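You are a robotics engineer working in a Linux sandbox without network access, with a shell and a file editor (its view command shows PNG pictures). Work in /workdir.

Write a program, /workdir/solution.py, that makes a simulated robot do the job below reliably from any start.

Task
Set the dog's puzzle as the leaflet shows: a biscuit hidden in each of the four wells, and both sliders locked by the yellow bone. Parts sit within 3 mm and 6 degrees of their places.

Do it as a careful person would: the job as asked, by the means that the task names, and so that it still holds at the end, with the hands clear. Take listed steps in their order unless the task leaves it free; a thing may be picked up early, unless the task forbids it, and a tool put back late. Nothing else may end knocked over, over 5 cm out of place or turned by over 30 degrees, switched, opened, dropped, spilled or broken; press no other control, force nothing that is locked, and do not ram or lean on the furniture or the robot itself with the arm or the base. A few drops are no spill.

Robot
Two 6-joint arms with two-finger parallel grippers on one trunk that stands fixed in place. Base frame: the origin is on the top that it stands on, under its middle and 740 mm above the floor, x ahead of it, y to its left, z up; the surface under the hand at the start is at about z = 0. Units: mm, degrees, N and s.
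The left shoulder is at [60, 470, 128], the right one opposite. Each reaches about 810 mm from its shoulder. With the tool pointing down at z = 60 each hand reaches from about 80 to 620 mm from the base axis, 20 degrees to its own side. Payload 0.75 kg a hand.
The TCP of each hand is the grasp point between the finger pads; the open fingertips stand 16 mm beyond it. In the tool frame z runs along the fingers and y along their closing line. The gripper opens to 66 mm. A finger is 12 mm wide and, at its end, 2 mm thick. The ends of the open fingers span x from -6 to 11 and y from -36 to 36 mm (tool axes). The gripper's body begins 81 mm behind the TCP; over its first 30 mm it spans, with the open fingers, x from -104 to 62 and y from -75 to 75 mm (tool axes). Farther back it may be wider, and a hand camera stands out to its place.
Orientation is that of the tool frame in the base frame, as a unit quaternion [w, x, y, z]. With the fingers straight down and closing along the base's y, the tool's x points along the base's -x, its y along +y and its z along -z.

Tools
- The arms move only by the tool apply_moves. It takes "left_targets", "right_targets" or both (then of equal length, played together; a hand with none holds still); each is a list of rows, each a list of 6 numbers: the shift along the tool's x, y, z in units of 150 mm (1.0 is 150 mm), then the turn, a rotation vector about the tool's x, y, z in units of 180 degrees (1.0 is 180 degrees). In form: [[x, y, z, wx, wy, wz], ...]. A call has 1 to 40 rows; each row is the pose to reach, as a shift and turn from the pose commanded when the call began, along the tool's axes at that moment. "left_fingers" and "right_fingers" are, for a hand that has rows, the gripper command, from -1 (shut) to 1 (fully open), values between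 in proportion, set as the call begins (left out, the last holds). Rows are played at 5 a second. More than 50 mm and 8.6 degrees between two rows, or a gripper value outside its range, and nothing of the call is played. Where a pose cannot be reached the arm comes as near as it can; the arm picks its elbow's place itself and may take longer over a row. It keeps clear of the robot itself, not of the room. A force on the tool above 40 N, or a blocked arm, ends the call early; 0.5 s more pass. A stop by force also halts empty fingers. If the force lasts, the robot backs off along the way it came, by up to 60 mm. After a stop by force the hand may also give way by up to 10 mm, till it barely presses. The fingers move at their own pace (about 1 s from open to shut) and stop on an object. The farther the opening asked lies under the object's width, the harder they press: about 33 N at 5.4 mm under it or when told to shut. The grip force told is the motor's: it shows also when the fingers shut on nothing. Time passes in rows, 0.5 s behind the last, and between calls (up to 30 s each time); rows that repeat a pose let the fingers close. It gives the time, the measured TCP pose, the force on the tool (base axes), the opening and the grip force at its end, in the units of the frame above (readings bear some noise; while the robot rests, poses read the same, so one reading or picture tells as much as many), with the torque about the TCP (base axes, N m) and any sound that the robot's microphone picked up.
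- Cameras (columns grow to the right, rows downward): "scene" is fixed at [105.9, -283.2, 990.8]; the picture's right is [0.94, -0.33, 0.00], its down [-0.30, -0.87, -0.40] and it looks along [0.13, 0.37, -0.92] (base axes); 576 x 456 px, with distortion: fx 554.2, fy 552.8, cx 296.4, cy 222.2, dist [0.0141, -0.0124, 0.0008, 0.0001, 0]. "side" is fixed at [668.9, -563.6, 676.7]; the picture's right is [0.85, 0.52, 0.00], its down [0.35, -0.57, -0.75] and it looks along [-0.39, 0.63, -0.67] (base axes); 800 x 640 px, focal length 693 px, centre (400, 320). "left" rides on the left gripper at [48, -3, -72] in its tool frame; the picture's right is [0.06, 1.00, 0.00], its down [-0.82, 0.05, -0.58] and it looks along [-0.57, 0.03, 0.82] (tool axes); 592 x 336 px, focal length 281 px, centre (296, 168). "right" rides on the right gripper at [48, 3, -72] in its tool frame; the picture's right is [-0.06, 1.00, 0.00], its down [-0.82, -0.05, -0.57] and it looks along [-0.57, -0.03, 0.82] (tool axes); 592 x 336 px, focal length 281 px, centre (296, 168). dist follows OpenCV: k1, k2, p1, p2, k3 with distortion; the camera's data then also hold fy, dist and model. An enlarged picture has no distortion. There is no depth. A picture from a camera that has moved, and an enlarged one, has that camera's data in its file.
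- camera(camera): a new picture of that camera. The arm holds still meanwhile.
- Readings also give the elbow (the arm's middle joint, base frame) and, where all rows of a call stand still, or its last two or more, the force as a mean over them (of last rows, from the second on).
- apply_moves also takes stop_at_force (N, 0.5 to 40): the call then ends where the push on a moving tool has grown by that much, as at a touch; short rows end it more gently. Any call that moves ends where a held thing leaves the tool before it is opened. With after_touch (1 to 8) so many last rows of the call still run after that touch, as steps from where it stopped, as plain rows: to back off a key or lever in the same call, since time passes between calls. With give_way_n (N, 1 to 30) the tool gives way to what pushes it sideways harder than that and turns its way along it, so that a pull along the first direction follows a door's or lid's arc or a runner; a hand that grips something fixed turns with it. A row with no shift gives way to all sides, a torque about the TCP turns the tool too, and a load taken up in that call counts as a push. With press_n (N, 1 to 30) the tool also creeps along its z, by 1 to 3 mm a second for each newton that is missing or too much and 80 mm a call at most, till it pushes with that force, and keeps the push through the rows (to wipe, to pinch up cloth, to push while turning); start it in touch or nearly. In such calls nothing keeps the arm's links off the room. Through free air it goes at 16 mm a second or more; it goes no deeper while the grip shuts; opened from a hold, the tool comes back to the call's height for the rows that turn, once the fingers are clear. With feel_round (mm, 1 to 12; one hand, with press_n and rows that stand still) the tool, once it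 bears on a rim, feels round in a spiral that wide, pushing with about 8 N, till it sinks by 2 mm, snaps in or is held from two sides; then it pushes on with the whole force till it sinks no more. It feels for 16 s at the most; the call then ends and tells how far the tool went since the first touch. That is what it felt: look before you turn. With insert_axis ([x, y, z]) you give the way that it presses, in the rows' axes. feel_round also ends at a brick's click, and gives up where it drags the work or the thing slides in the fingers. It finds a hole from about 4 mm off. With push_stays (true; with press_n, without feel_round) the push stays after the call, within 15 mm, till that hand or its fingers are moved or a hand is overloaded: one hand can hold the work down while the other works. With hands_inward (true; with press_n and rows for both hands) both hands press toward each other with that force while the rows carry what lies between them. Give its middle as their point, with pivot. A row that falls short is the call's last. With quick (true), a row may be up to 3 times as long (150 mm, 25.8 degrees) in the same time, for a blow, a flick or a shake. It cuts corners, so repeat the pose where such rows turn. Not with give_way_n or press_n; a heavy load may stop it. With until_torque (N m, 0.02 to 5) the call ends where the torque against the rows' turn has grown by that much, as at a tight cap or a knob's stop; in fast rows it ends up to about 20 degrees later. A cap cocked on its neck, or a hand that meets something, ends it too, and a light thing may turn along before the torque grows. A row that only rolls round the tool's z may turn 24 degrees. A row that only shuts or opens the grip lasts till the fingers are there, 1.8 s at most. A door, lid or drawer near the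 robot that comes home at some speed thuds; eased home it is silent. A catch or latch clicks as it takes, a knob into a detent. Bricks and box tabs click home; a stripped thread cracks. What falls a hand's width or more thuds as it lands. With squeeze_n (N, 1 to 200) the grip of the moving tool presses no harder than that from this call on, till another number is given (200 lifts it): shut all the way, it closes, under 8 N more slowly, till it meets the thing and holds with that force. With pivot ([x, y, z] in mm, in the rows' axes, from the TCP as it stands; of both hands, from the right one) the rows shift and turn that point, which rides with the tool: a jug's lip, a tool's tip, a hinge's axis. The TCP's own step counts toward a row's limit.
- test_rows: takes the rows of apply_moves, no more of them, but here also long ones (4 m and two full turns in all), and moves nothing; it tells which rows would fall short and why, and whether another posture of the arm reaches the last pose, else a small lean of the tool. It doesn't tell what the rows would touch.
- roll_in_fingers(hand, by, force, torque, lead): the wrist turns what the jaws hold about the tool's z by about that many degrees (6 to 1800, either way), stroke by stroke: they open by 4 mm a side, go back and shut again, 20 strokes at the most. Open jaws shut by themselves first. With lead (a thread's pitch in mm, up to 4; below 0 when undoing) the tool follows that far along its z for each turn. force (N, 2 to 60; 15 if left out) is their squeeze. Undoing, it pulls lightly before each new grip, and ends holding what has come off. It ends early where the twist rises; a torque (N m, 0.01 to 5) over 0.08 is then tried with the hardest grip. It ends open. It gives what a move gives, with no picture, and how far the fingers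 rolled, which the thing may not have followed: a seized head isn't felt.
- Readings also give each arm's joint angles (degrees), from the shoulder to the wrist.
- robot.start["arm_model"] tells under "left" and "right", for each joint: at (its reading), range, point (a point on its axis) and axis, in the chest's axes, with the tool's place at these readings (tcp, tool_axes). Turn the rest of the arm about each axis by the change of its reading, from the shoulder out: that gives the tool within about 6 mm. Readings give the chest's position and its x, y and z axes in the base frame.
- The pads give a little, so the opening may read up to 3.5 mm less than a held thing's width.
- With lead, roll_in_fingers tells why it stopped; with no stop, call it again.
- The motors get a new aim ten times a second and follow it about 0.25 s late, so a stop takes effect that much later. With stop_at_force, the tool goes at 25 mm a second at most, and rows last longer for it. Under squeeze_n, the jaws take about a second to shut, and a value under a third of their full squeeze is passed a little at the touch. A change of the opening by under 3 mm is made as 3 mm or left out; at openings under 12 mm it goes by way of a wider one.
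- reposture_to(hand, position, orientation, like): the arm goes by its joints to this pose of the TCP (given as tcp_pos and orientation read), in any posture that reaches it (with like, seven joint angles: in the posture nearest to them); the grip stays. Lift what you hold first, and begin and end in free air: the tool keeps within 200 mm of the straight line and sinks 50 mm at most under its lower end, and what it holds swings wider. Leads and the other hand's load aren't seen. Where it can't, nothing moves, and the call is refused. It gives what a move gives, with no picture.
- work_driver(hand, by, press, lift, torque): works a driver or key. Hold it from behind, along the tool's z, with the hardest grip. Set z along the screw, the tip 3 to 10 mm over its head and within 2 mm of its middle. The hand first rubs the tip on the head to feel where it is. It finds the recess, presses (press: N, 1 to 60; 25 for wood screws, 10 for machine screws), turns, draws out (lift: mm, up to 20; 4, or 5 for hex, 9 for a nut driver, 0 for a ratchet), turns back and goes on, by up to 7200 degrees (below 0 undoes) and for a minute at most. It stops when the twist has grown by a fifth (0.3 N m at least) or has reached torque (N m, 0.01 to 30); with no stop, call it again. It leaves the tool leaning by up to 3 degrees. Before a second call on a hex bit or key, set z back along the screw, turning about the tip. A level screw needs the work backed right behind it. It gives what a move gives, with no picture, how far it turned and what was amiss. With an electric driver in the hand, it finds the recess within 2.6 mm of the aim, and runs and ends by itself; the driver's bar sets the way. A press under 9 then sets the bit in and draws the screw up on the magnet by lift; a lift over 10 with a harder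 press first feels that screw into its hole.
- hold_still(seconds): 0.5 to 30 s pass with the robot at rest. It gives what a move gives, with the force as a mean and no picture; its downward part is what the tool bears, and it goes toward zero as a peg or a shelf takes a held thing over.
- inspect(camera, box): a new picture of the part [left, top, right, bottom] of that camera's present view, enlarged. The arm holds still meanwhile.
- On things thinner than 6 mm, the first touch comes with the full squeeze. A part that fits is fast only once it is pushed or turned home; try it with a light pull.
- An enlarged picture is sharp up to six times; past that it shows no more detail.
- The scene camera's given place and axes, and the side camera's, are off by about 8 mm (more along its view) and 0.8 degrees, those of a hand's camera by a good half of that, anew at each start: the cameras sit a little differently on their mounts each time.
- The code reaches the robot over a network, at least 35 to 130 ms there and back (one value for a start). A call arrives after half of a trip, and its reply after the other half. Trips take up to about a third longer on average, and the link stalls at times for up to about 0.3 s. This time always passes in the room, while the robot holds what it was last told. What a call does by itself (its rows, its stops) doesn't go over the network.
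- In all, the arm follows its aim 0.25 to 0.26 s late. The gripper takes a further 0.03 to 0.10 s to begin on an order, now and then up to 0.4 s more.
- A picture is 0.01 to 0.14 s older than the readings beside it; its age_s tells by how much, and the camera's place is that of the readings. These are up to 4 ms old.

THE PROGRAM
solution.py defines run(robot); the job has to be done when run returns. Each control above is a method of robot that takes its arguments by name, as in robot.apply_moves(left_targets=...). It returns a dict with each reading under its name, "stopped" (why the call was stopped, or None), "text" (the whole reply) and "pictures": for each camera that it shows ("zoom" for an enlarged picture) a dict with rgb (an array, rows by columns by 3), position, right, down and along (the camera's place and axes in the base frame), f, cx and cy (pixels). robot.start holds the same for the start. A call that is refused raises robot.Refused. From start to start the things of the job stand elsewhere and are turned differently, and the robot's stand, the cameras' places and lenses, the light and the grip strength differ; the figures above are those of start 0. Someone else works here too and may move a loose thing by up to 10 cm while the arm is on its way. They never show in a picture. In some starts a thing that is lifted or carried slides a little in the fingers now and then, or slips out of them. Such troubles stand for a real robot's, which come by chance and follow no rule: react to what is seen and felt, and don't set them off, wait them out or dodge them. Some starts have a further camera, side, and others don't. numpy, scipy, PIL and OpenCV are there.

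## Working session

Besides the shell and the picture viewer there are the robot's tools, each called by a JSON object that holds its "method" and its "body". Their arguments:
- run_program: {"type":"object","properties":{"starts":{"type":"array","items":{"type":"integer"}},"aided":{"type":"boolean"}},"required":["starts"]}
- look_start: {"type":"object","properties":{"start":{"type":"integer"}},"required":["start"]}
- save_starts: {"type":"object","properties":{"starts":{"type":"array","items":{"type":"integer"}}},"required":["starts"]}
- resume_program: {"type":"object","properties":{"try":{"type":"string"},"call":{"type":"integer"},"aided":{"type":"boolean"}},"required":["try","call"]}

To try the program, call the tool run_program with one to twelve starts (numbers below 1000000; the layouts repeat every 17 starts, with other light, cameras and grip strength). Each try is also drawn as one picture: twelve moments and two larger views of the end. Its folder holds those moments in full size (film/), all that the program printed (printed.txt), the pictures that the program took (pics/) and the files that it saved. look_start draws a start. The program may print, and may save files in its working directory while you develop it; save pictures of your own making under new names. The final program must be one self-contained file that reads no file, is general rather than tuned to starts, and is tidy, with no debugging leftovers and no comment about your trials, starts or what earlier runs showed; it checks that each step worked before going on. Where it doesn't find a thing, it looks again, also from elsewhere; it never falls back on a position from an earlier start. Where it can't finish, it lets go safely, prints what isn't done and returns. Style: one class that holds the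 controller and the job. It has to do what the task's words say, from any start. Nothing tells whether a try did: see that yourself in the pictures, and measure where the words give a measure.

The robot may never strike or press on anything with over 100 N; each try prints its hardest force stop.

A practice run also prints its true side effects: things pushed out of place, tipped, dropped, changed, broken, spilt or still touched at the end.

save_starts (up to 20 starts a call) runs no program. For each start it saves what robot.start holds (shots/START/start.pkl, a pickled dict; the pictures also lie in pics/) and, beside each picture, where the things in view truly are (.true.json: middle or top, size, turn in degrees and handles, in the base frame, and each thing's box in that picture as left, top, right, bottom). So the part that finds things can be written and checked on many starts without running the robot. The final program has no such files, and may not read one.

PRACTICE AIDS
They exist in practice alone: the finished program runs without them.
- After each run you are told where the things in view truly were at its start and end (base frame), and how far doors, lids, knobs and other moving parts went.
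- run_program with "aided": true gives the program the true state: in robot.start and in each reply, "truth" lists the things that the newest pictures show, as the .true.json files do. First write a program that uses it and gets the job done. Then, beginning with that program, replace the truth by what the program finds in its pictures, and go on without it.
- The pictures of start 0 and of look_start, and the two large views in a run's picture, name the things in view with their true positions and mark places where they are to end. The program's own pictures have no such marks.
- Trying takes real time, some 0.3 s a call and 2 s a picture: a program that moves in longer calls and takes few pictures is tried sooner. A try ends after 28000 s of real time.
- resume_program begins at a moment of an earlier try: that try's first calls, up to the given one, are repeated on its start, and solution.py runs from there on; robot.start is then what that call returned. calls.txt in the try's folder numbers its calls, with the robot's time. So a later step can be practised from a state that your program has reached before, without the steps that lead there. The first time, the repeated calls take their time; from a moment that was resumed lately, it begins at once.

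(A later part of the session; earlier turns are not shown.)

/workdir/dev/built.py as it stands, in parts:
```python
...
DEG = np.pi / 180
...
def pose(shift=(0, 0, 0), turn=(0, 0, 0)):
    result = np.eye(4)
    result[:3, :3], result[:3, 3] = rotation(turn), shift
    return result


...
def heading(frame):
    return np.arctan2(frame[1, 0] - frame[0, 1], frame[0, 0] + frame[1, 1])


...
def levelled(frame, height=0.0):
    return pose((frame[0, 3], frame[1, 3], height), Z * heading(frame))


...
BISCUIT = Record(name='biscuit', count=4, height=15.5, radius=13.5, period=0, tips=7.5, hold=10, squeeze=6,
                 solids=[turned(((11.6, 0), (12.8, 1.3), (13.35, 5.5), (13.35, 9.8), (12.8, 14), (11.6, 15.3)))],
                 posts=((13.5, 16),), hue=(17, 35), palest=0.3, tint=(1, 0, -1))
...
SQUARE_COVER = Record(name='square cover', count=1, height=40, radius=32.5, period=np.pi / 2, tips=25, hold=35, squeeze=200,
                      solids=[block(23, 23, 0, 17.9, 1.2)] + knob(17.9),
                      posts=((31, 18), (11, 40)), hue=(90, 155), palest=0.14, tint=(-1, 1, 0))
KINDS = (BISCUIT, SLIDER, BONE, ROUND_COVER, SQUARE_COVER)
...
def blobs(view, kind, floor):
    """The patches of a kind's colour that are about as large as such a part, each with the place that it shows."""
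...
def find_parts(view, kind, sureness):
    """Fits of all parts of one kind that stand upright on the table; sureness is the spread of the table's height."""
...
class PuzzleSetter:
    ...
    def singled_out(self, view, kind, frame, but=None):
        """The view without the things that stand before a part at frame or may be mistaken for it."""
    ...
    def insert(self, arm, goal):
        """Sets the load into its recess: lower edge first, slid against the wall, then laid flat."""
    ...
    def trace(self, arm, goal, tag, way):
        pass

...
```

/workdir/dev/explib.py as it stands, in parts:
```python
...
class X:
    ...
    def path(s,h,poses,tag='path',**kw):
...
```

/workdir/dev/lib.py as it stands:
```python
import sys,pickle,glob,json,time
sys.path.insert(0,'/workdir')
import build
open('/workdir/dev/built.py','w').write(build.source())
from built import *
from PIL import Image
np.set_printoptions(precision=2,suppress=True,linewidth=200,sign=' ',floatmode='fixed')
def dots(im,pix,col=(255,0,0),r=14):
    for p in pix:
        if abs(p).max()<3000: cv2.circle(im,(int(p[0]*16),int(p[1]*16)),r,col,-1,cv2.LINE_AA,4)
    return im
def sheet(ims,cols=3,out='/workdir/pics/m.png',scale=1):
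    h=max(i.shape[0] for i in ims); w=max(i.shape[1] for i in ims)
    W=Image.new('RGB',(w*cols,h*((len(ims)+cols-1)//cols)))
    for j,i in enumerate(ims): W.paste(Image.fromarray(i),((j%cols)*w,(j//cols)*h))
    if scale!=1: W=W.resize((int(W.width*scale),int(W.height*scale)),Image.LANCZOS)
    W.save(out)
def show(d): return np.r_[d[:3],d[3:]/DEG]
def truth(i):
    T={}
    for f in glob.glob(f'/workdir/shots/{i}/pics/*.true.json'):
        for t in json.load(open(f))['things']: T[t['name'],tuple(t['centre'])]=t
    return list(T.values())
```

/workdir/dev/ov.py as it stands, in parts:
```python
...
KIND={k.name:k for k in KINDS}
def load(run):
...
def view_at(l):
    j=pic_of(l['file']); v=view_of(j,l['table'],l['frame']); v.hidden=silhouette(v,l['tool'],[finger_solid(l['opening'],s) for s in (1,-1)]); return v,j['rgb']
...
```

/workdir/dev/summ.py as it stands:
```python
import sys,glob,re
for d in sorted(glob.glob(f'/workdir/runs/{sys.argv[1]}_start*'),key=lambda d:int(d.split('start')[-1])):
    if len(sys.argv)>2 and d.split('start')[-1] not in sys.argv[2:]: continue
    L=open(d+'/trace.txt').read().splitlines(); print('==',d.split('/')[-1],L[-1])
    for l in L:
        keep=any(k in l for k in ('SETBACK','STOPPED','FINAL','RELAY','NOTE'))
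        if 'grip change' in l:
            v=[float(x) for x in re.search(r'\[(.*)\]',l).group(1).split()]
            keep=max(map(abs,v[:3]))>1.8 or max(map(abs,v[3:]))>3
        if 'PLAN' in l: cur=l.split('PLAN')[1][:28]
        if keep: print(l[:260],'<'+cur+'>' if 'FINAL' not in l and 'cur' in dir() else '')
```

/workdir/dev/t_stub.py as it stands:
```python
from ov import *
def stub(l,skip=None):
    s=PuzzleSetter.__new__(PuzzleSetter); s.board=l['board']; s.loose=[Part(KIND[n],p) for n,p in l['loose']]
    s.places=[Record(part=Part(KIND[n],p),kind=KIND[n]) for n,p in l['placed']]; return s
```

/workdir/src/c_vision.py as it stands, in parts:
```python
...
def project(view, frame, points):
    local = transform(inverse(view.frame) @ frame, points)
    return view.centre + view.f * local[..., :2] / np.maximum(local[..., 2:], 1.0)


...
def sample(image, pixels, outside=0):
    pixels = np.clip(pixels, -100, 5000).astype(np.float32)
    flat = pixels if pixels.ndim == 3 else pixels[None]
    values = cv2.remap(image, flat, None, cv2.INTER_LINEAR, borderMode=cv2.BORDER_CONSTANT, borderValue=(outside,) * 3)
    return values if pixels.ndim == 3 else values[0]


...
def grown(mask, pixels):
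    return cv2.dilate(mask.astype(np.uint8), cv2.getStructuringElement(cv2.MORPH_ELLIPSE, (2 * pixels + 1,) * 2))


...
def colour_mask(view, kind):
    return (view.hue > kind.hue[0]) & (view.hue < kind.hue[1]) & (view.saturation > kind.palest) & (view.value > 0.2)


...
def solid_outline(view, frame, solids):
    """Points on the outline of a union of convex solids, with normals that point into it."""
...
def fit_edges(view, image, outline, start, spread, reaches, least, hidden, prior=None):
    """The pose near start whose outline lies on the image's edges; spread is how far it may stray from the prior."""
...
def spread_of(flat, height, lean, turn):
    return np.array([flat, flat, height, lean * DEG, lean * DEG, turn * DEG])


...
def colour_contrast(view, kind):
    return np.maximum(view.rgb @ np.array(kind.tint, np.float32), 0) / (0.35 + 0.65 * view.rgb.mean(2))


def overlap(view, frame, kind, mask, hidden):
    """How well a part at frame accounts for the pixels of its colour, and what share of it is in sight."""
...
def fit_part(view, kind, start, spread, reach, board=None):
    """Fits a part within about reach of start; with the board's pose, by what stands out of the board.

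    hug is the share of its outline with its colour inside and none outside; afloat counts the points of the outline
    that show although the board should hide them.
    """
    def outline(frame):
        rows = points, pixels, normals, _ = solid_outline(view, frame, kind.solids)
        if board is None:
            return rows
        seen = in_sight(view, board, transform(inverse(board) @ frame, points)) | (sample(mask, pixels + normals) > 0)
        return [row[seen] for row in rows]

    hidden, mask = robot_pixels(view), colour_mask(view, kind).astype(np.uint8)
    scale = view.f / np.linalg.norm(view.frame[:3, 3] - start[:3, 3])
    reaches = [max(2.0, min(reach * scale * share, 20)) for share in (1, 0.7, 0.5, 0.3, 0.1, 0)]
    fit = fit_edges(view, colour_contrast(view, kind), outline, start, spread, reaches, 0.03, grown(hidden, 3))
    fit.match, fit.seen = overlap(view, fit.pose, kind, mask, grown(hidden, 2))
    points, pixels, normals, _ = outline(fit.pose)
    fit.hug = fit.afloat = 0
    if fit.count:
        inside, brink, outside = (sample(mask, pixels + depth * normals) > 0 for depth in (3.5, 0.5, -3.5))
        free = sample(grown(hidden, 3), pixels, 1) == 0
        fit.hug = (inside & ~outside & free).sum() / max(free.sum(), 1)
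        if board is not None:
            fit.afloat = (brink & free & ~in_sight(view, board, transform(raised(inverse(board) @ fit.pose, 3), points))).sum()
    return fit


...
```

{"method": "run_program", "body": {"starts": [15,17,18,19,20,21,22,23,24,25,26,27], "aided": true}}

```text
start 15: the program ran to its end; ended at 634 s after 465 calls; force stops 0; side effects: none; picture: runs/015_start15/film.png
truly, at the start (base frame, mm): dog puzzle board middle [246.0, 54.0, 21.0], turned -36.0 degrees; dog biscuit middle [222.0, -210.0, 8.0], turned -140.0 degrees; dog biscuit middle [162.0, -281.0, 8.0], turned 70.0 degrees; dog biscuit middle [191.0, -144.0, 8.0], turned 51.0 degrees; dog biscuit middle [58.0, -171.0, 8.0], turned 90.0 degrees; blue slider middle [-30.0, -194.0, 18.0], turned 163.0 degrees; blue slider middle [46.0, 226.0, 18.0], turned 39.0 degrees; yellow bone block middle [261.0, 304.0, 17.0], turned -119.0 degrees; red round cover middle [151.0, 267.0, 26.0], turned 142.0 degrees; green square cover middle [358.0, -135.0, 20.0], turned -100.0 degrees
truly, at the end (base frame, mm): dog puzzle board middle [246.0, 53.0, 21.0], turned -36.0 degrees; dog biscuit middle [176.0, 51.0, 17.0], turned -126.0 degrees; dog biscuit middle [229.0, 117.0, 17.0], turned 83.0 degrees; dog biscuit middle [266.0, -13.0, 17.0], turned 48.0 degrees; dog biscuit middle [313.0, 57.0, 17.0], turned 70.0 degrees; blue slider middle [268.0, -12.0, 47.0], turned 144.0 degrees; blue slider middle [177.0, 53.0, 47.0], turned -36.0 degrees; yellow bone block middle [222.0, 22.0, 46.0], turned 144.0 degrees; red round cover middle [230.0, 121.0, 55.0], turned -176.0 degrees; green square cover middle [314.0, 59.0, 49.0], turned -126.0 degrees
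the bone is not where it was
 465  633.4 END cpu 20

start 17: the program ran to its end; ended at 481 s after 333 calls; force stops 0; side effects: none; picture: runs/015_start17/film.png
truly, at the start (base frame, mm): dog puzzle board middle [356.0, 23.0, 21.0], turned -84.0 degrees; dog biscuit middle [188.0, 38.0, 8.0], turned -76.0 degrees; dog biscuit middle [165.0, 224.0, 8.0], turned 82.0 degrees; dog biscuit middle [162.0, 106.0, 8.0], turned 42.0 degrees; dog biscuit middle [262.0, 236.0, 8.0], turned 154.0 degrees; blue slider middle [369.0, 212.0, 18.0], turned 172.0 degrees; blue slider middle [378.0, -181.0, 18.0], turned -9.0 degrees; yellow bone block middle [193.0, -121.0, 17.0], turned 39.0 degrees; red round cover middle [471.0, -257.0, 26.0], turned 173.0 degrees; green square cover middle [506.0, 126.0, 20.0], turned -180.0 degrees; leaflet middle [645.0, 67.0, 133.0], turned -90.0 degrees
truly, at the end (base frame, mm): dog puzzle board middle [353.0, 22.0, 21.0], turned -85.0 degrees; dog biscuit middle [319.0, -37.0, 17.0], turned -130.0 degrees; dog biscuit middle [397.0, 80.0, 17.0], turned 106.0 degrees; dog biscuit middle [405.0, -25.0, 17.0], turned 11.0 degrees; dog biscuit middle [309.0, 73.0, 17.0], turned -26.0 degrees; blue slider middle [309.0, 74.0, 47.0], turned 95.0 degrees; blue slider middle [319.0, -38.0, 47.0], turned 95.0 degrees; yellow bone block middle [313.0, 17.0, 46.0], turned 95.0 degrees; red round cover middle [395.0, 77.0, 55.0], turned -164.0 degrees; green square cover middle [403.0, -25.0, 49.0], turned -175.0 degrees
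 333  480.5 END cpu 18

start 18: the program ran to its end; ended at 599 s after 438 calls; force stops 0; side effects: none; picture: runs/015_start18/film.png
truly, at the start (base frame, mm): dog puzzle board middle [352.0, 49.0, 21.0], turned 12.0 degrees; dog biscuit middle [307.0, -190.0, 8.0], turned 6.0 degrees; dog biscuit middle [252.0, -252.0, 8.0], turned -2.0 degrees; dog biscuit middle [-1.0, -146.0, 8.0], turned 12.0 degrees; dog biscuit middle [4.0, -205.0, 8.0], turned 139.0 degrees; blue slider middle [108.0, -156.0, 18.0], turned 151.0 degrees; blue slider middle [82.0, 304.0, 18.0], turned 2.0 degrees; yellow bone block middle [198.0, 274.0, 17.0], turned 87.0 degrees; red round cover middle [151.0, 90.0, 26.0], turned 155.0 degrees; green square cover middle [378.0, -195.0, 20.0], turned -8.0 degrees
truly, at the end (base frame, mm): dog puzzle board middle [351.0, 52.0, 21.0], turned 12.0 degrees; dog biscuit middle [394.0, 108.0, 17.0], turned -107.0 degrees; blue slider middle [415.0, 25.0, 47.0], turned -168.0 degrees; blue slider middle [305.0, 1.0, 47.0], turned -168.0 degrees; yellow bone block middle [359.0, 13.0, 46.0], turned 12.0 degrees; red round cover middle [291.0, 87.0, 55.0], turned -178.0 degrees; green square cover middle [392.0, 107.0, 49.0], turned 12.0 degrees
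the slider is no longer where it was
the square cover is not where it was
 438  598.5 END cpu 25

start 19: the program ran to its end; ended at 554 s after 415 calls; force stops 0; side effects: none; picture: runs/015_start19/film.png
truly, at the start (base frame, mm): dog puzzle board middle [350.0, 9.0, 21.0], turned 170.0 degrees; dog biscuit middle [374.0, -197.0, 8.0], turned -108.0 degrees; dog biscuit middle [214.0, -271.0, 8.0], turned 128.0 degrees; dog biscuit middle [157.0, -223.0, 8.0], turned 46.0 degrees; dog biscuit middle [4.0, -251.0, 8.0], turned 93.0 degrees; blue slider middle [47.0, -135.0, 18.0], turned -99.0 degrees; blue slider middle [-5.0, 225.0, 18.0], turned -141.0 degrees; yellow bone block middle [352.0, 239.0, 17.0], turned -126.0 degrees; red round cover middle [135.0, -29.0, 26.0], turned 115.0 degrees; green square cover middle [219.0, -164.0, 20.0], turned 78.0 degrees
truly, at the end (base frame, mm): dog puzzle board middle [350.0, 10.0, 21.0], turned 170.0 degrees; dog biscuit middle [392.0, -44.0, 17.0], turned -85.0 degrees; dog biscuit middle [290.0, -27.0, 17.0], turned 130.0 degrees; dog biscuit middle [414.0, 38.0, 17.0], turned 67.0 degrees; dog biscuit middle [302.0, 60.0, 17.0], turned 64.0 degrees; blue slider middle [302.0, 60.0, 47.0], turned 170.0 degrees; blue slider middle [412.0, 40.0, 47.0], turned -10.0 degrees; yellow bone block middle [356.0, 50.0, 46.0], turned -10.0 degrees; red round cover middle [392.0, -44.0, 55.0], turned 91.0 degrees; green square cover middle [290.0, -26.0, 49.0], turned 80.0 degrees
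 415  554.0 END cpu 19

start 20: the program ran to its end; ended at 494 s after 351 calls; force stops 0; side effects: none; picture: runs/015_start20/film.png
truly, at the start (base frame, mm): dog puzzle board middle [193.0, 9.0, 21.0], turned 164.0 degrees; dog biscuit middle [121.0, 205.0, 8.0], turned 95.0 degrees; dog biscuit middle [125.0, 264.0, 8.0], turned -52.0 degrees; dog biscuit middle [229.0, 206.0, 8.0], turned 66.0 degrees; dog biscuit middle [208.0, 302.0, 8.0], turned 133.0 degrees; blue slider middle [306.0, 243.0, 18.0], turned 1.0 degrees; blue slider middle [251.0, -254.0, 18.0], turned -129.0 degrees; yellow bone block middle [284.0, -352.0, 17.0], turned 164.0 degrees; red round cover middle [405.0, -160.0, 26.0], turned 14.0 degrees; green square cover middle [347.0, 386.0, 20.0], turned 133.0 degrees; leaflet middle [563.0, 181.0, 133.0], turned -71.0 degrees
truly, at the end (base frame, mm): dog puzzle board middle [193.0, 7.0, 21.0], turned 163.0 degrees; dog biscuit middle [229.0, -50.0, 17.0], turned 80.0 degrees; dog biscuit middle [131.0, -21.0, 17.0], turned -82.0 degrees; dog biscuit middle [259.0, 30.0, 17.0], turned -15.0 degrees; dog biscuit middle [152.0, 62.0, 17.0], turned 76.0 degrees; blue slider middle [258.0, 29.0, 47.0], turned -17.0 degrees; blue slider middle [151.0, 62.0, 47.0], turned 163.0 degrees; yellow bone block middle [205.0, 46.0, 46.0], turned 163.0 degrees; red round cover middle [229.0, -52.0, 55.0], turned -64.0 degrees; green square cover middle [130.0, -22.0, 49.0], turned 74.0 degrees
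 351  493.3 END cpu 19

start 21: the program ran to its end; ended at 520 s after 361 calls; force stops 0; side effects: none; picture: runs/015_start21/film.png
truly, at the start (base frame, mm): dog puzzle board middle [213.0, -97.0, 21.0], turned -180.0 degrees; dog biscuit middle [355.0, 61.0, 8.0], turned 12.0 degrees; dog biscuit middle [285.0, 185.0, 8.0], turned 50.0 degrees; dog biscuit middle [432.0, 24.0, 8.0], turned -33.0 degrees; dog biscuit middle [388.0, 210.0, 8.0], turned -165.0 degrees; blue slider middle [463.0, 124.0, 18.0], turned -3.0 degrees; blue slider middle [340.0, -245.0, 18.0], turned 166.0 degrees; yellow bone block middle [132.0, -323.0, 17.0], turned -28.0 degrees; red round cover middle [242.0, -277.0, 26.0], turned 33.0 degrees; green square cover middle [316.0, 308.0, 20.0], turned -15.0 degrees; leaflet middle [631.0, -97.0, 133.0], turned -90.0 degrees
truly, at the end (base frame, mm): dog puzzle board middle [213.0, -95.0, 21.0], turned -180.0 degrees; dog biscuit middle [158.0, -56.0, 17.0], turned 0.0 degrees; dog biscuit middle [266.0, -144.0, 17.0], turned 120.0 degrees; dog biscuit middle [160.0, -141.0, 17.0], turned 2.0 degrees; dog biscuit middle [267.0, -56.0, 17.0], turned 149.0 degrees; blue slider middle [156.0, -55.0, 47.0], turned 0.0 degrees; blue slider middle [269.0, -55.0, 47.0], turned -180.0 degrees; yellow bone block middle [212.0, -55.0, 46.0], turned 0.0 degrees; red round cover middle [264.0, -141.0, 55.0], turned 107.0 degrees; green square cover middle [160.0, -140.0, 49.0], turned 0.0 degrees
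 361  520.1 END cpu 19

start 22: the program ran to its end; ended at 468 s after 341 calls; force stops 0; side effects: none; picture: runs/015_start22/film.png
truly, at the start (base frame, mm): dog puzzle board middle [245.0, 10.0, 21.0], turned 137.0 degrees; dog biscuit middle [234.0, 221.0, 8.0], turned -103.0 degrees; dog biscuit middle [253.0, 272.0, 8.0], turned -14.0 degrees; dog biscuit middle [315.0, 250.0, 8.0], turned -86.0 degrees; dog biscuit middle [373.0, 280.0, 8.0], turned 67.0 degrees; blue slider middle [477.0, 101.0, 18.0], turned 114.0 degrees; blue slider middle [299.0, -316.0, 18.0], turned 159.0 degrees; yellow bone block middle [198.0, -230.0, 17.0], turned 177.0 degrees; red round cover middle [479.0, -200.0, 26.0], turned 169.0 degrees; green square cover middle [468.0, 314.0, 20.0], turned -37.0 degrees; leaflet middle [662.0, 50.0, 133.0], turned -82.0 degrees
truly, at the end (base frame, mm): dog puzzle board middle [245.0, 9.0, 21.0], turned 136.0 degrees; dog biscuit middle [250.0, -60.0, 17.0], turned -118.0 degrees; dog biscuit middle [233.0, 75.0, 17.0], turned -45.0 degrees; dog biscuit middle [177.0, 9.0, 17.0], turned 16.0 degrees; dog biscuit middle [313.0, 2.0, 17.0], turned 138.0 degrees; blue slider middle [312.0, -2.0, 47.0], turned 136.0 degrees; blue slider middle [232.0, 77.0, 47.0], turned 136.0 degrees; yellow bone block middle [273.0, 36.0, 46.0], turned 136.0 degrees; red round cover middle [250.0, -61.0, 55.0], turned -148.0 degrees; green square cover middle [175.0, 13.0, 49.0], turned -134.0 degrees
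 341  467.8 END cpu 18

start 23: the program ran to its end; ended at 660 s after 462 calls; force stops 0; side effects: none; picture: runs/015_start23/film.png
truly, at the start (base frame, mm): dog puzzle board middle [235.0, -42.0, 21.0], turned 28.0 degrees; dog biscuit middle [186.0, 129.0, 8.0], turned -64.0 degrees; dog biscuit middle [148.0, 283.0, 8.0], turned -57.0 degrees; dog biscuit middle [322.0, 209.0, 8.0], turned 60.0 degrees; dog biscuit middle [291.0, 309.0, 8.0], turned 67.0 degrees; blue slider middle [438.0, 224.0, 18.0], turned 110.0 degrees; blue slider middle [304.0, -372.0, 18.0], turned 136.0 degrees; yellow bone block middle [493.0, -245.0, 17.0], turned 25.0 degrees; red round cover middle [210.0, -317.0, 26.0], turned -109.0 degrees; green square cover middle [359.0, 300.0, 20.0], turned -30.0 degrees; leaflet middle [640.0, 60.0, 133.0], turned -96.0 degrees
truly, at the end (base frame, mm): dog puzzle board middle [234.0, -41.0, 21.0], turned 28.0 degrees; dog biscuit middle [259.0, 23.0, 17.0], turned -178.0 degrees; blue slider middle [302.0, -49.0, 47.0], turned 28.0 degrees; blue slider middle [204.0, -103.0, 47.0], turned 28.0 degrees; yellow bone block middle [254.0, -75.0, 46.0], turned -152.0 degrees; red round cover middle [166.0, -25.0, 55.0], turned -81.0 degrees; green square cover middle [359.0, 300.0, 20.0], turned -30.0 degrees
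the square cover is not where it was
the square cover is not where it was
the square cover is no longer where it was
the square cover is not where it was
the square cover is not where it was
the square cover is not where it was
the square cover is not where it was
the square cover is not where it was
the square cover is not where it was
the square cover is not where it was
the square cover is not where it was
the square cover is not where it was
the square cover is not where it was
the square cover is not where it was
 462  659.7 END cpu 53

start 24: the program ran to its end; ended at 559 s after 376 calls; force stops 0; side effects: none; picture: runs/015_start24/film.png
truly, at the start (base frame, mm): dog puzzle board middle [308.0, -64.0, 21.0], turned -180.0 degrees; dog biscuit middle [265.0, 106.0, 8.0], turned -91.0 degrees; dog biscuit middle [206.0, 140.0, 8.0], turned 158.0 degrees; dog biscuit middle [258.0, 166.0, 8.0], turned -132.0 degrees; dog biscuit middle [198.0, 251.0, 8.0], turned 165.0 degrees; blue slider middle [418.0, 126.0, 18.0], turned -173.0 degrees; blue slider middle [283.0, -294.0, 18.0], turned -17.0 degrees; yellow bone block middle [160.0, -241.0, 17.0], turned 74.0 degrees; red round cover middle [380.0, -206.0, 26.0], turned 110.0 degrees; green square cover middle [304.0, 319.0, 20.0], turned 172.0 degrees; leaflet middle [586.0, -112.0, 133.0], turned -97.0 degrees
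truly, at the end (base frame, mm): dog puzzle board middle [297.0, -65.0, 21.0], turned -177.0 degrees; dog biscuit middle [247.0, -115.0, 17.0], turned -101.0 degrees; dog biscuit middle [350.0, -105.0, 17.0], turned -104.0 degrees; dog biscuit middle [239.0, -28.0, 17.0], turned -148.0 degrees; dog biscuit middle [351.0, -24.0, 17.0], turned 138.0 degrees; blue slider middle [239.0, -28.0, 47.0], turned -177.0 degrees; blue slider middle [350.0, -22.0, 47.0], turned 3.0 degrees; yellow bone block middle [294.0, -26.0, 46.0], turned 3.0 degrees; red round cover middle [352.0, -109.0, 55.0], turned 128.0 degrees; green square cover middle [247.0, -113.0, 49.0], turned -177.0 degrees
the biscuit is no longer where it was
 376  558.8 END cpu 22

start 25: the program ran to its end; ended at 501 s after 356 calls; force stops 0; side effects: none; picture: runs/015_start25/film.png
truly, at the start (base frame, mm): dog puzzle board middle [219.0, 12.0, 21.0], turned -11.0 degrees; dog biscuit middle [234.0, 201.0, 8.0], turned 77.0 degrees; dog biscuit middle [251.0, 265.0, 8.0], turned -53.0 degrees; dog biscuit middle [325.0, 179.0, 8.0], turned 2.0 degrees; dog biscuit middle [332.0, 294.0, 8.0], turned 102.0 degrees; blue slider middle [462.0, 129.0, 18.0], turned -60.0 degrees; blue slider middle [325.0, -422.0, 18.0], turned -52.0 degrees; yellow bone block middle [292.0, -294.0, 17.0], turned 104.0 degrees; red round cover middle [209.0, -146.0, 26.0], turned 95.0 degrees; green square cover middle [494.0, 214.0, 20.0], turned -106.0 degrees; leaflet middle [632.0, -152.0, 133.0], turned -104.0 degrees
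truly, at the end (base frame, mm): dog puzzle board middle [218.0, 13.0, 21.0], turned -10.0 degrees; dog biscuit middle [277.0, 49.0, 17.0], turned 169.0 degrees; dog biscuit middle [172.0, 68.0, 17.0], turned -19.0 degrees; dog biscuit middle [161.0, -17.0, 17.0], turned -68.0 degrees; dog biscuit middle [266.0, -37.0, 17.0], turned 31.0 degrees; blue slider middle [267.0, -36.0, 47.0], turned -10.0 degrees; blue slider middle [156.0, -16.0, 47.0], turned 170.0 degrees; yellow bone block middle [213.0, -26.0, 46.0], turned 170.0 degrees; red round cover middle [176.0, 67.0, 55.0], turned 116.0 degrees; green square cover middle [277.0, 50.0, 49.0], turned -100.0 degrees
 356  500.4 END cpu 18

start 26: the program ran to its end; ended at 673 s after 482 calls; force stops 0; side effects: none; picture: runs/015_start26/film.png
truly, at the start (base frame, mm): dog puzzle board middle [368.0, -108.0, 21.0], turned -82.0 degrees; dog biscuit middle [175.0, -35.0, 8.0], turned 164.0 degrees; dog biscuit middle [244.0, 60.0, 8.0], turned 101.0 degrees; dog biscuit middle [443.0, 80.0, 8.0], turned -125.0 degrees; dog biscuit middle [336.0, 221.0, 8.0], turned -55.0 degrees; blue slider middle [377.0, 89.0, 18.0], turned 0.0 degrees; blue slider middle [347.0, -320.0, 18.0], turned 90.0 degrees; yellow bone block middle [458.0, -429.0, 17.0], turned -22.0 degrees; red round cover middle [160.0, -248.0, 26.0], turned -90.0 degrees; green square cover middle [357.0, 294.0, 20.0], turned -133.0 degrees; leaflet middle [640.0, -10.0, 133.0], turned -76.0 degrees
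truly, at the end (base frame, mm): dog puzzle board middle [368.0, -109.0, 21.0], turned -82.0 degrees; dog biscuit middle [420.0, -156.0, 17.0], turned 62.0 degrees; blue slider middle [337.0, -170.0, 47.0], turned 98.0 degrees; blue slider middle [321.0, -59.0, 47.0], turned 98.0 degrees; yellow bone block middle [328.0, -116.0, 46.0], turned 98.0 degrees; red round cover middle [405.0, -52.0, 55.0], turned -98.0 degrees; green square cover middle [420.0, -155.0, 49.0], turned 8.0 degrees
the second slider does not lie in its place
the square cover is not where it was
the square cover is no longer where it was
the square cover is no longer where it was
the square cover is no longer where it was
the square cover is no longer where it was
the square cover is no longer where it was
 482  673.1 END cpu 40

start 27: the program ran to its end; ended at 589 s after 401 calls; force stops 0; side effects: none; picture: runs/015_start27/film.png
truly, at the start (base frame, mm): dog puzzle board middle [217.0, -48.0, 21.0], turned -92.0 degrees; dog biscuit middle [-5.0, 223.0, 8.0], turned 141.0 degrees; dog biscuit middle [141.0, 304.0, 8.0], turned 40.0 degrees; dog biscuit middle [72.0, 88.0, 8.0], turned 164.0 degrees; dog biscuit middle [234.0, 221.0, 8.0], turned 138.0 degrees; blue slider middle [233.0, 134.0, 18.0], turned 179.0 degrees; blue slider middle [108.0, -309.0, 18.0], turned -42.0 degrees; yellow bone block middle [16.0, -172.0, 17.0], turned 152.0 degrees; red round cover middle [284.0, -230.0, 26.0], turned 115.0 degrees; green square cover middle [219.0, 340.0, 20.0], turned 50.0 degrees; leaflet middle [511.0, -137.0, 133.0], turned -86.0 degrees
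truly, at the end (base frame, mm): dog puzzle board middle [217.0, -51.0, 21.0], turned -91.0 degrees; dog biscuit middle [180.0, 3.0, 17.0], turned -68.0 degrees; dog biscuit middle [173.0, -103.0, 17.0], turned -128.0 degrees; dog biscuit middle [264.0, -104.0, 17.0], turned 103.0 degrees; dog biscuit middle [263.0, 0.0, 17.0], turned 133.0 degrees; blue slider middle [175.0, -106.0, 47.0], turned -91.0 degrees; blue slider middle [178.0, 6.0, 47.0], turned 89.0 degrees; yellow bone block middle [176.0, -51.0, 46.0], turned 89.0 degrees; red round cover middle [263.0, 0.0, 55.0], turned 128.0 degrees; green square cover middle [261.0, -103.0, 49.0], turned 89.0 degrees
 401  588.6 END cpu 21
```

```bash
cd /workdir && python3 dev/summ.py 015 18 23 26 24 | grep -v FINAL | cut -c1-190 | awk '!/is not where/ || n++<4'; grep -B3 "no longer where" runs/015_start26/trace.txt | head -12 | cut -c1-150
```

```text
== 015_start18  438  598.5 END cpu 25
  81  121.2     grip change [0.1 0.1 -0.0 3.2 -3.8 -0.0] 25.5 < biscuit right [311 -191] ->>
 249  340.3 SETBACK in pick : the slider is no longer where it was < slider right [112 -157] -> >
 397  538.7 SETBACK in pick : the square cover is not where it was < square cover right [389 -19>
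== 015_start23  462  659.7 END cpu 53
 365  504.9 SETBACK in pick : the square cover is not where it was < square cover left [360 301]>
 372  516.3 SETBACK in pick : the square cover is not where it was < square cover left [362 303]>
 381  529.4 SETBACK in pick : the square cover is no longer where it was < square cover left [362 303]>
 389  541.3 SETBACK in pick : the square cover is not where it was < square cover left [362 303]>
== 015_start24  376  558.8 END cpu 22
  33   68.4 SETBACK in pick : the biscuit is no longer where it was < biscuit left [210 138] -> [>
 356  529.5     grip change [2.7 -0.7 1.3 -1.2 -3.8 0.5] 19.2 < square cover left [309 320]>
== 015_start26  482  673.1 END cpu 40
 206  277.8     grip change [-1.7 1.5 -0.2 1.6 3.8 -0.4] 19.4 < slider right [378 84] -> [5>
 231  307.5 SETBACK in inspect : the second slider does not lie in its place < slider right [378 84] -> [5>
 240  321.7 NOTE stray slider ('[334.8 -114.1 32.9]', 'tilt 10 share 1.00 match 0.99 hug 1.00') true [0.3 -3.4 0.5] tilt 11 yaw -1 < slider right [378 84] -> [5>
 307  404.7     grip change [-0.1 0.4 -7.7 1.1 -1.1 -0.1] 11.8 < bone right [452 -434] -> [0>
 357  468.2 PLAN square cover left [361 290] -> [170 0] RELAY yaw 300 lean 0 cost 8.2 < square cover left [361 290]>
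 365  480.1 PLAN square cover left [361 292] -> [170 0] RELAY yaw 315 lean 0 cost 8.2 < square cover left [361 292]>
 393  523.7 SETBACK in pick : the square cover is no longer where it was < square cover right [168 1] >
 406  545.8 SETBACK in pick : the square cover is no longer where it was < square cover right [167 2] >
 419  567.9 SETBACK in pick : the square cover is no longer where it was < square cover right [167 2] >
 432  590.2 SETBACK in pick : the square cover is no longer where it was < square cover right [167 2] >
 445  612.8 SETBACK in pick : the square cover is no longer where it was < square cover right [167 2] >
 466  649.8     grip change [0.1 2.7 -2.6 -0.5 0.2 0.3] 17.6 < square cover right [167 2] >
 391  522.0     settle True 0 calls miss [-0.3 -1.1 -4.1] [-0.4 0.1 0.5]
 392  523.7       glide 7 miss [0.5 -1.2 0.1] stretch 0.81
 393  523.7       fit square cover share 0.60 n 68 match 0.88 seen 0.97 [-0.2 -0.4 -1.0 0.0 0.0 -0.2]
 393  523.7 SETBACK in pick : the square cover is no longer where it was
--
 404  544.1     settle True 0 calls miss [2.6 -1.3 -2.8] [-0.4 0.0 0.3]
 405  545.8       glide 7 miss [-1.2 -0.8 -0.9] stretch 0.81
 406  545.8       fit square cover share 0.59 n 70 match 0.86 seen 0.97 [0.0 -1.4 -1.0 0.0 0.0 -0.3]
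 406  545.8 SETBACK in pick : the square cover is no longer where it was
--
 417  566.1     settle True 0 calls miss [-0.3 0.1 -0.6] [-0.1 0.0 -0.0]
 418  567.9       glide 7 miss [-0.2 -0.3 -0.3] stretch 0.81
```

```bash
cd /workdir && cat > dev/crop2.py <<'EOF'
from ov import *
ims=[]
for a in sys.argv[2:]:
    if 'start' in a: L,m=load(a); continue
    l=L[int(a)]; v,im=view_at(l); kind=[k for k in KINDS if k.name.startswith(sys.argv[1])][0]
    P=[p for n,p in l['loose'] if n==kind.name]; P=min(P,key=lambda p:np.linalg.norm(p[:3,3]-l['tool'][:3,3]))
    f=fit_part(v,kind,levelled(P),spread_of(10,.8,.3,10),5); print(a,'share %.2f match %.2f hug %.2f'%(f.share,f.match,f.hug))
    o=solid_outline(v,f.pose,kind.solids); ctr=project(v,f.pose,Z*10).astype(int)
    for src in (im,np.dstack([np.clip(colour_contrast(v,kind)*400,0,255).astype(np.uint8)]*3),np.dstack([colour_mask(v,kind).astype(np.uint8)*255]*3)):
        big=cv2.resize(src,None,fx=1.5,fy=1.5,interpolation=cv2.INTER_CUBIC); dots(big,o[1]*1.5+.25,(255,0,0),12); big=cv2.copyMakeBorder(big,200,200,200,200,0); r=130; c=(ctr*1.5).astype(int)
        ims.append(big[c[1]+200-r:c[1]+200+r,c[0]+200-r:c[0]+200+r].copy())
sheet(ims[::3]+ims[1::3]+ims[2::3],len(ims)//3)
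EOF
python3 dev/crop2.py sq 015_start23 365 381 015_start26 364 393 015_start18 397
```

```text
365 share 1.00 match 0.99 hug 1.00
381 share 0.58 match 0.95 hug 0.70Traceback (most recent call last):
  File "/workdir/dev/crop2.py", line 5, in <module>
    l=L[int(a)]; v,im=view_at(l); kind=[k for k in KINDS if k.name.startswith(sys.argv[1])][0]
      ~^^^^^^^^
KeyError: 364
```

View /workdir/pics/m.png

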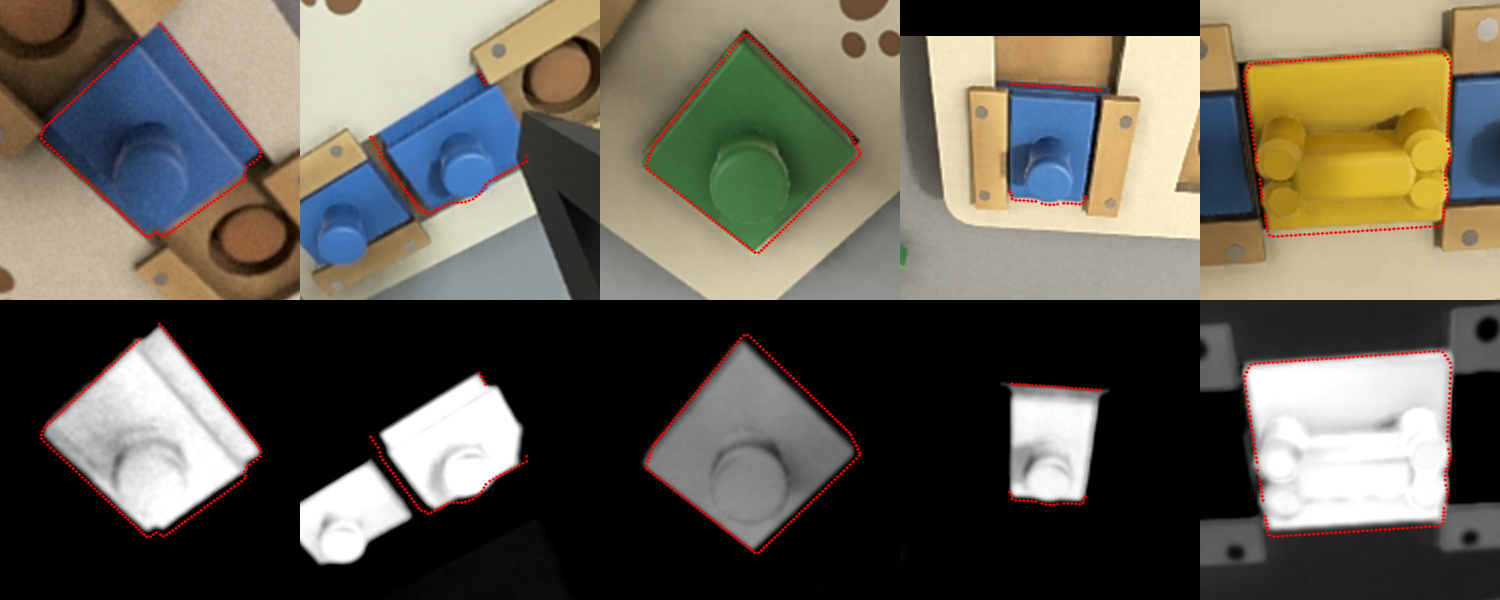

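```bash
cd /workdir && grep SETBACK runs/015_start26/trace.txt | sed -n 2p; python3 dev/crop2.py sq 015_start23 365 381 015_start26 $(grep "is not where" runs/015_start26/trace.txt | awk '{print $1}') 393 015_start18 397; cat > /tmp/t.py <<'EOF'
import sys; sys.path.insert(0,'/workdir/dev')
from ov import *
import built
fp=built.fit_part
def f2(*a,**k):
    f=fp(*a,**k); print('   ',f.pose[:3,3],round(heading(f.pose)/DEG),'share %.2f match %.2f seen %.2f'%(f.share,f.match,f.seen)); return f
built.fit_part=f2
for r,c in (('015_start23',365),('015_start18',397)):
    L,m=load(r); v,im=view_at(L[c]); print(r,[(b.sum(),p) for b,p in blobs(v,SQUARE_COVER,0)]); find_parts(v,SQUARE_COVER,1)
EOF
python3 /tmp/t.py
```

```text
 361  476.4 SETBACK in pick : the square cover is not where it was
365 share 1.00 match 0.99 hug 1.00
381 share 0.58 match 0.95 hug 0.70
361 share 0.99 match 0.98 hug 1.00
393 share 0.59 match 0.88 hug 0.26
397 share 0.00 match 0.00 hug 0.00
015_start23 [(np.uint64(6358), array([ 356.88,  305.24,   16.00]))]
    [362.41 300.61  -0.65] 60 share 0.58 match 0.89 seen 0.97
015_start18 [(np.uint64(5885), array([ 326.11, -196.40,   16.00]))]
    [ 319.51 -201.55   -0.84] -2 share 0.97 match 0.98 seen 0.40
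    [ 319.50 -201.58   -0.82] 88 share 0.97 match 0.98 seen 0.40
```

View /workdir/pics/m.png

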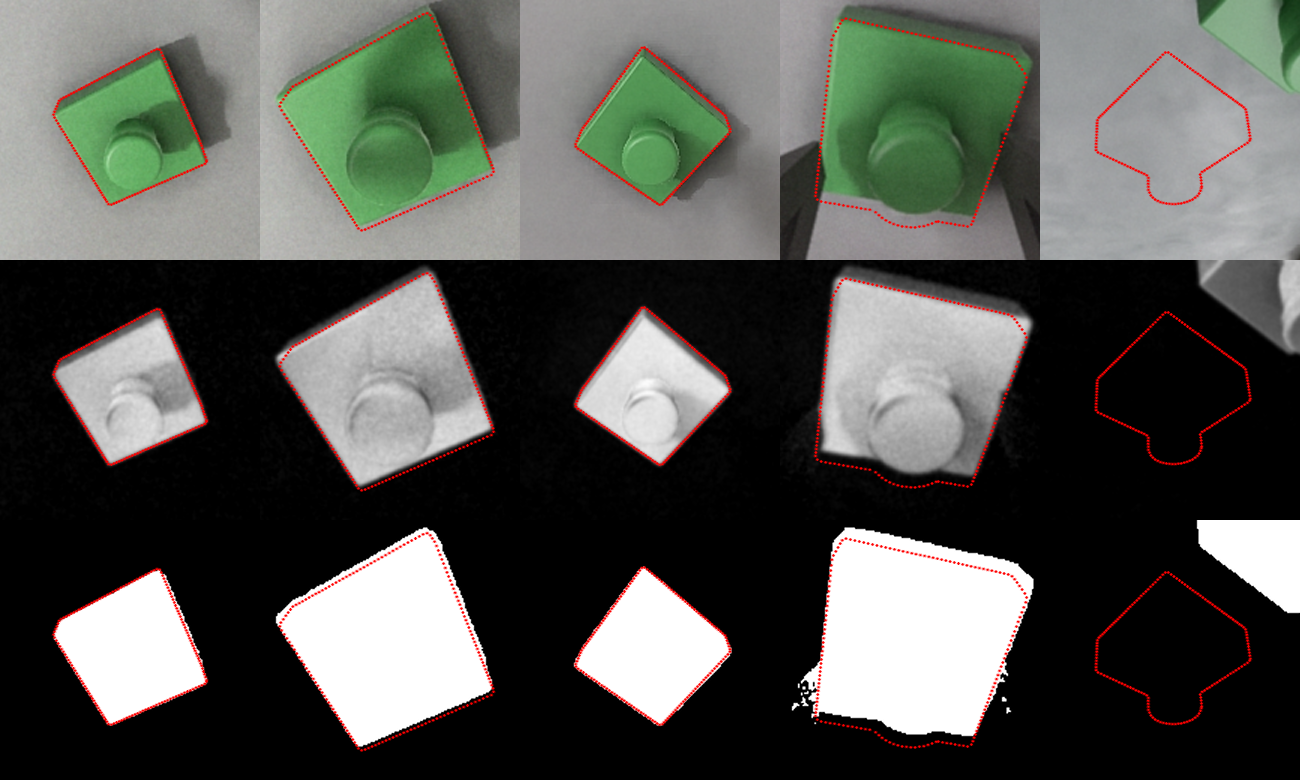

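```bash
cd /workdir && cat > dev/t_pick.py <<'EOF'
from ov import *
from t_stub import stub
import collections
R=collections.defaultdict(list); rng=np.random.default_rng(0)
for run in sorted(sum((glob.glob(f'/workdir/runs/{a}') for a in sys.argv[1:]),[])):
    run=run.split('/')[-1]; L,m=load(run); lines=open(f'/workdir/runs/{run}/trace.txt').read().splitlines(); done=set()
    for line in lines:
        if '      fit ' not in line: continue
        c=int(line.split()[0]); l=L.get(c)
        if c in done or not l: continue
        done.add(c); v,im=view_at(l); s=stub(l); kind=KIND[line.split('fit ')[1].split(' share')[0]]
        if l['held']:
            if kind is BISCUIT: continue
            fr=l['tool']@l['held'][1]; t=1 if kind.period else .01
            f=fit_part(s.singled_out(v,kind,fr),kind,fr@pose(rng.normal(0,1.5,3),rng.normal(0,2*DEG,3)),spread_of(4,4,8,8*t),7,s.board); key='held '+kind.name
        else:
            P=[p for p in s.loose if p.kind is kind]
            if not P: continue
            part=min(P,key=lambda p:np.linalg.norm(p.pose[:3,3]-l['tool'][:3,3]))
            f=fit_part(s.singled_out(v,kind,part.pose,part),kind,levelled(part.pose)@pose((*rng.normal(0,1,2),0)),spread_of(10,.8,.3,10 if kind.period else .1),4,s.board); key=kind.name
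        R[key].append((f.share,f.match,f.hug))
        if f.share<.6: print(run[4:],c,key,np.array(R[key][-1]),end='; ')
print()
for k in sorted(R): print(k,len(R[k]),*np.percentile(R[k],[2,10,50],axis=0).T)
EOF
python3 dev/t_pick.py '015_*' | tail -10; python3 - <<'EOF'
p='/workdir/src/c_vision.py'; s=open(p).read()
old=s[s.index("    reaches = [max(2.0, min(reach * scale * share, 20)) for share in (1, 0.7"):s.index("    fit.match, fit.seen = overlap(view, fit.pose, kind, mask, grown(hidden, 2))")]
new='''    reaches = [max(2.0, min(reach * scale * share, 20)) for share in (1, 0.7, 0.5, 0.3)]
    contrast, near_hidden = colour_contrast(view, kind), grown(hidden, 3)
    flat = np.minimum(contrast, 0.3) + 0.3 * cv2.GaussianBlur(mask.astype(np.float32), (0, 0), 1)
    fit = fit_edges(view, flat, outline, start, spread, reaches, 0.03, near_hidden)
    fit = fit_edges(view, contrast, outline, fit.pose, spread, (2.5, 2), 0.03, near_hidden, start)
'''
s=s.replace(old,new).replace("free = sample(grown(hidden, 3), pixels, 1) == 0","free = sample(near_hidden, pixels, 1) == 0"); open(p,'w').write(s)
EOF
python3 dev/t_pick.py '015_*'
```

```text
start15 166 biscuit [ 0.00  0.00  0.00]; start15 170 biscuit [ 0.00  0.00  0.00]; start15 174 biscuit [ 0.00  0.00  0.00]; start18 249 slider [ 0.58  0.91  0.35]; start23 237 slider [ 0.54  0.85  0.24]; start24 33 biscuit [ 0.00  0.00  0.00]; start26 243 slider [ 0.32  0.46  0.28]; start26 245 slider [ 0.00  0.63  0.00]; start26 248 slider [ 0.33  0.55  0.29]; start26 257 slider [ 0.05  0.66  0.02]; start26 406 square cover [ 0.59  0.86  0.26]; start26 419 square cover [ 0.59  0.87  0.25]; start26 432 square cover [ 0.59  0.87  0.26]; 
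biscuit 145 [ 0.00  0.91  1.00] [ 0.00  0.98  0.99] [ 0.00  1.00  1.00]
bone 36 [ 0.64  0.77  0.98] [ 0.94  0.95  0.99] [ 0.37  0.58  1.00]
held bone 50 [ 0.63  0.81  0.93] [ 0.92  0.93  0.98] [ 0.44  0.48  0.99]
held round cover 54 [ 0.74  0.87  0.95] [ 0.81  0.87  0.94] [ 0.30  0.40  0.85]
held slider 115 [ 0.74  0.81  0.96] [ 0.92  0.95  0.99] [ 0.63  0.85  1.00]
held square cover 57 [ 0.67  0.74  0.95] [ 0.86  0.90  0.96] [ 0.49  0.68  0.96]
round cover 36 [ 0.90  0.95  0.97] [ 0.98  0.98  0.99] [ 0.98  1.00  1.00]
slider 78 [ 0.19  0.67  0.98] [ 0.60  0.93  0.99] [ 0.14  0.48  1.00]
square cover 47 [ 0.59  0.61  0.98] [ 0.78  0.87  0.97] [ 0.25  0.26  0.97]
start15 166 biscuit [ 0.00  0.00  0.00]; start15 170 biscuit [ 0.00  0.00  0.00]; start15 174 biscuit [ 0.00  0.00  0.00]; start17 294 held round cover [ 0.47  0.97  0.91]; start18 424 held square cover [ 0.57  0.90  0.54]; start19 370 held round cover [ 0.60  0.90  0.61]; start20 336 held square cover [ 0.38  0.96  0.87]; start20 338 held square cover [ 0.50  0.96  0.85]; start22 268 held bone [ 0.59  0.95  0.96]; start24 33 biscuit [ 0.00  0.00  0.00]; start25 264 held bone [ 0.53  0.97  0.94]; start25 267 held bone [ 0.57  0.96  0.89]; start26 243 slider [ 0.32  0.40  0.25]; start26 245 slider [ 0.01  0.62  0.01]; start26 248 slider [ 0.33  0.59  0.31]; start26 257 slider [ 0.01  0.62  0.01]; start26 419 square cover [ 0.58  0.87  0.25]; start26 474 held square cover [ 0.58  0.92  0.71]; start27 361 held round cover [ 0.53  0.92  0.95]; 
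biscuit 145 [ 0.00  0.92  1.00] [ 0.00  0.98  0.99] [ 0.00  1.00  1.00]
bone 36 [ 0.89  0.91  0.98] [ 0.98  0.98  0.99] [ 0.94  0.99  1.00]
held bone 50 [ 0.57  0.73  0.93] [ 0.95  0.96  0.98] [ 0.81  0.90  1.00]
held round cover 54 [ 0.53  0.69  0.88] [ 0.79  0.88  0.95] [ 0.45  0.62  0.87]
held slider 115 [ 0.71  0.88  0.97] [ 0.92  0.95  0.99] [ 0.79  0.94  1.00]
held square cover 57 [ 0.51  0.72  0.95] [ 0.86  0.90  0.96] [ 0.56  0.75  0.97]
round cover 36 [ 0.90  0.96  0.98] [ 0.98  0.98  0.99] [ 0.98  1.00  1.00]
slider 78 [ 0.18  0.93  0.99] [ 0.61  0.98  0.99] [ 0.14  0.99  1.00]
square cover 47 [ 0.75  0.96  0.99] [ 0.78  0.94  0.99] [ 0.83  0.96  1.00]
```

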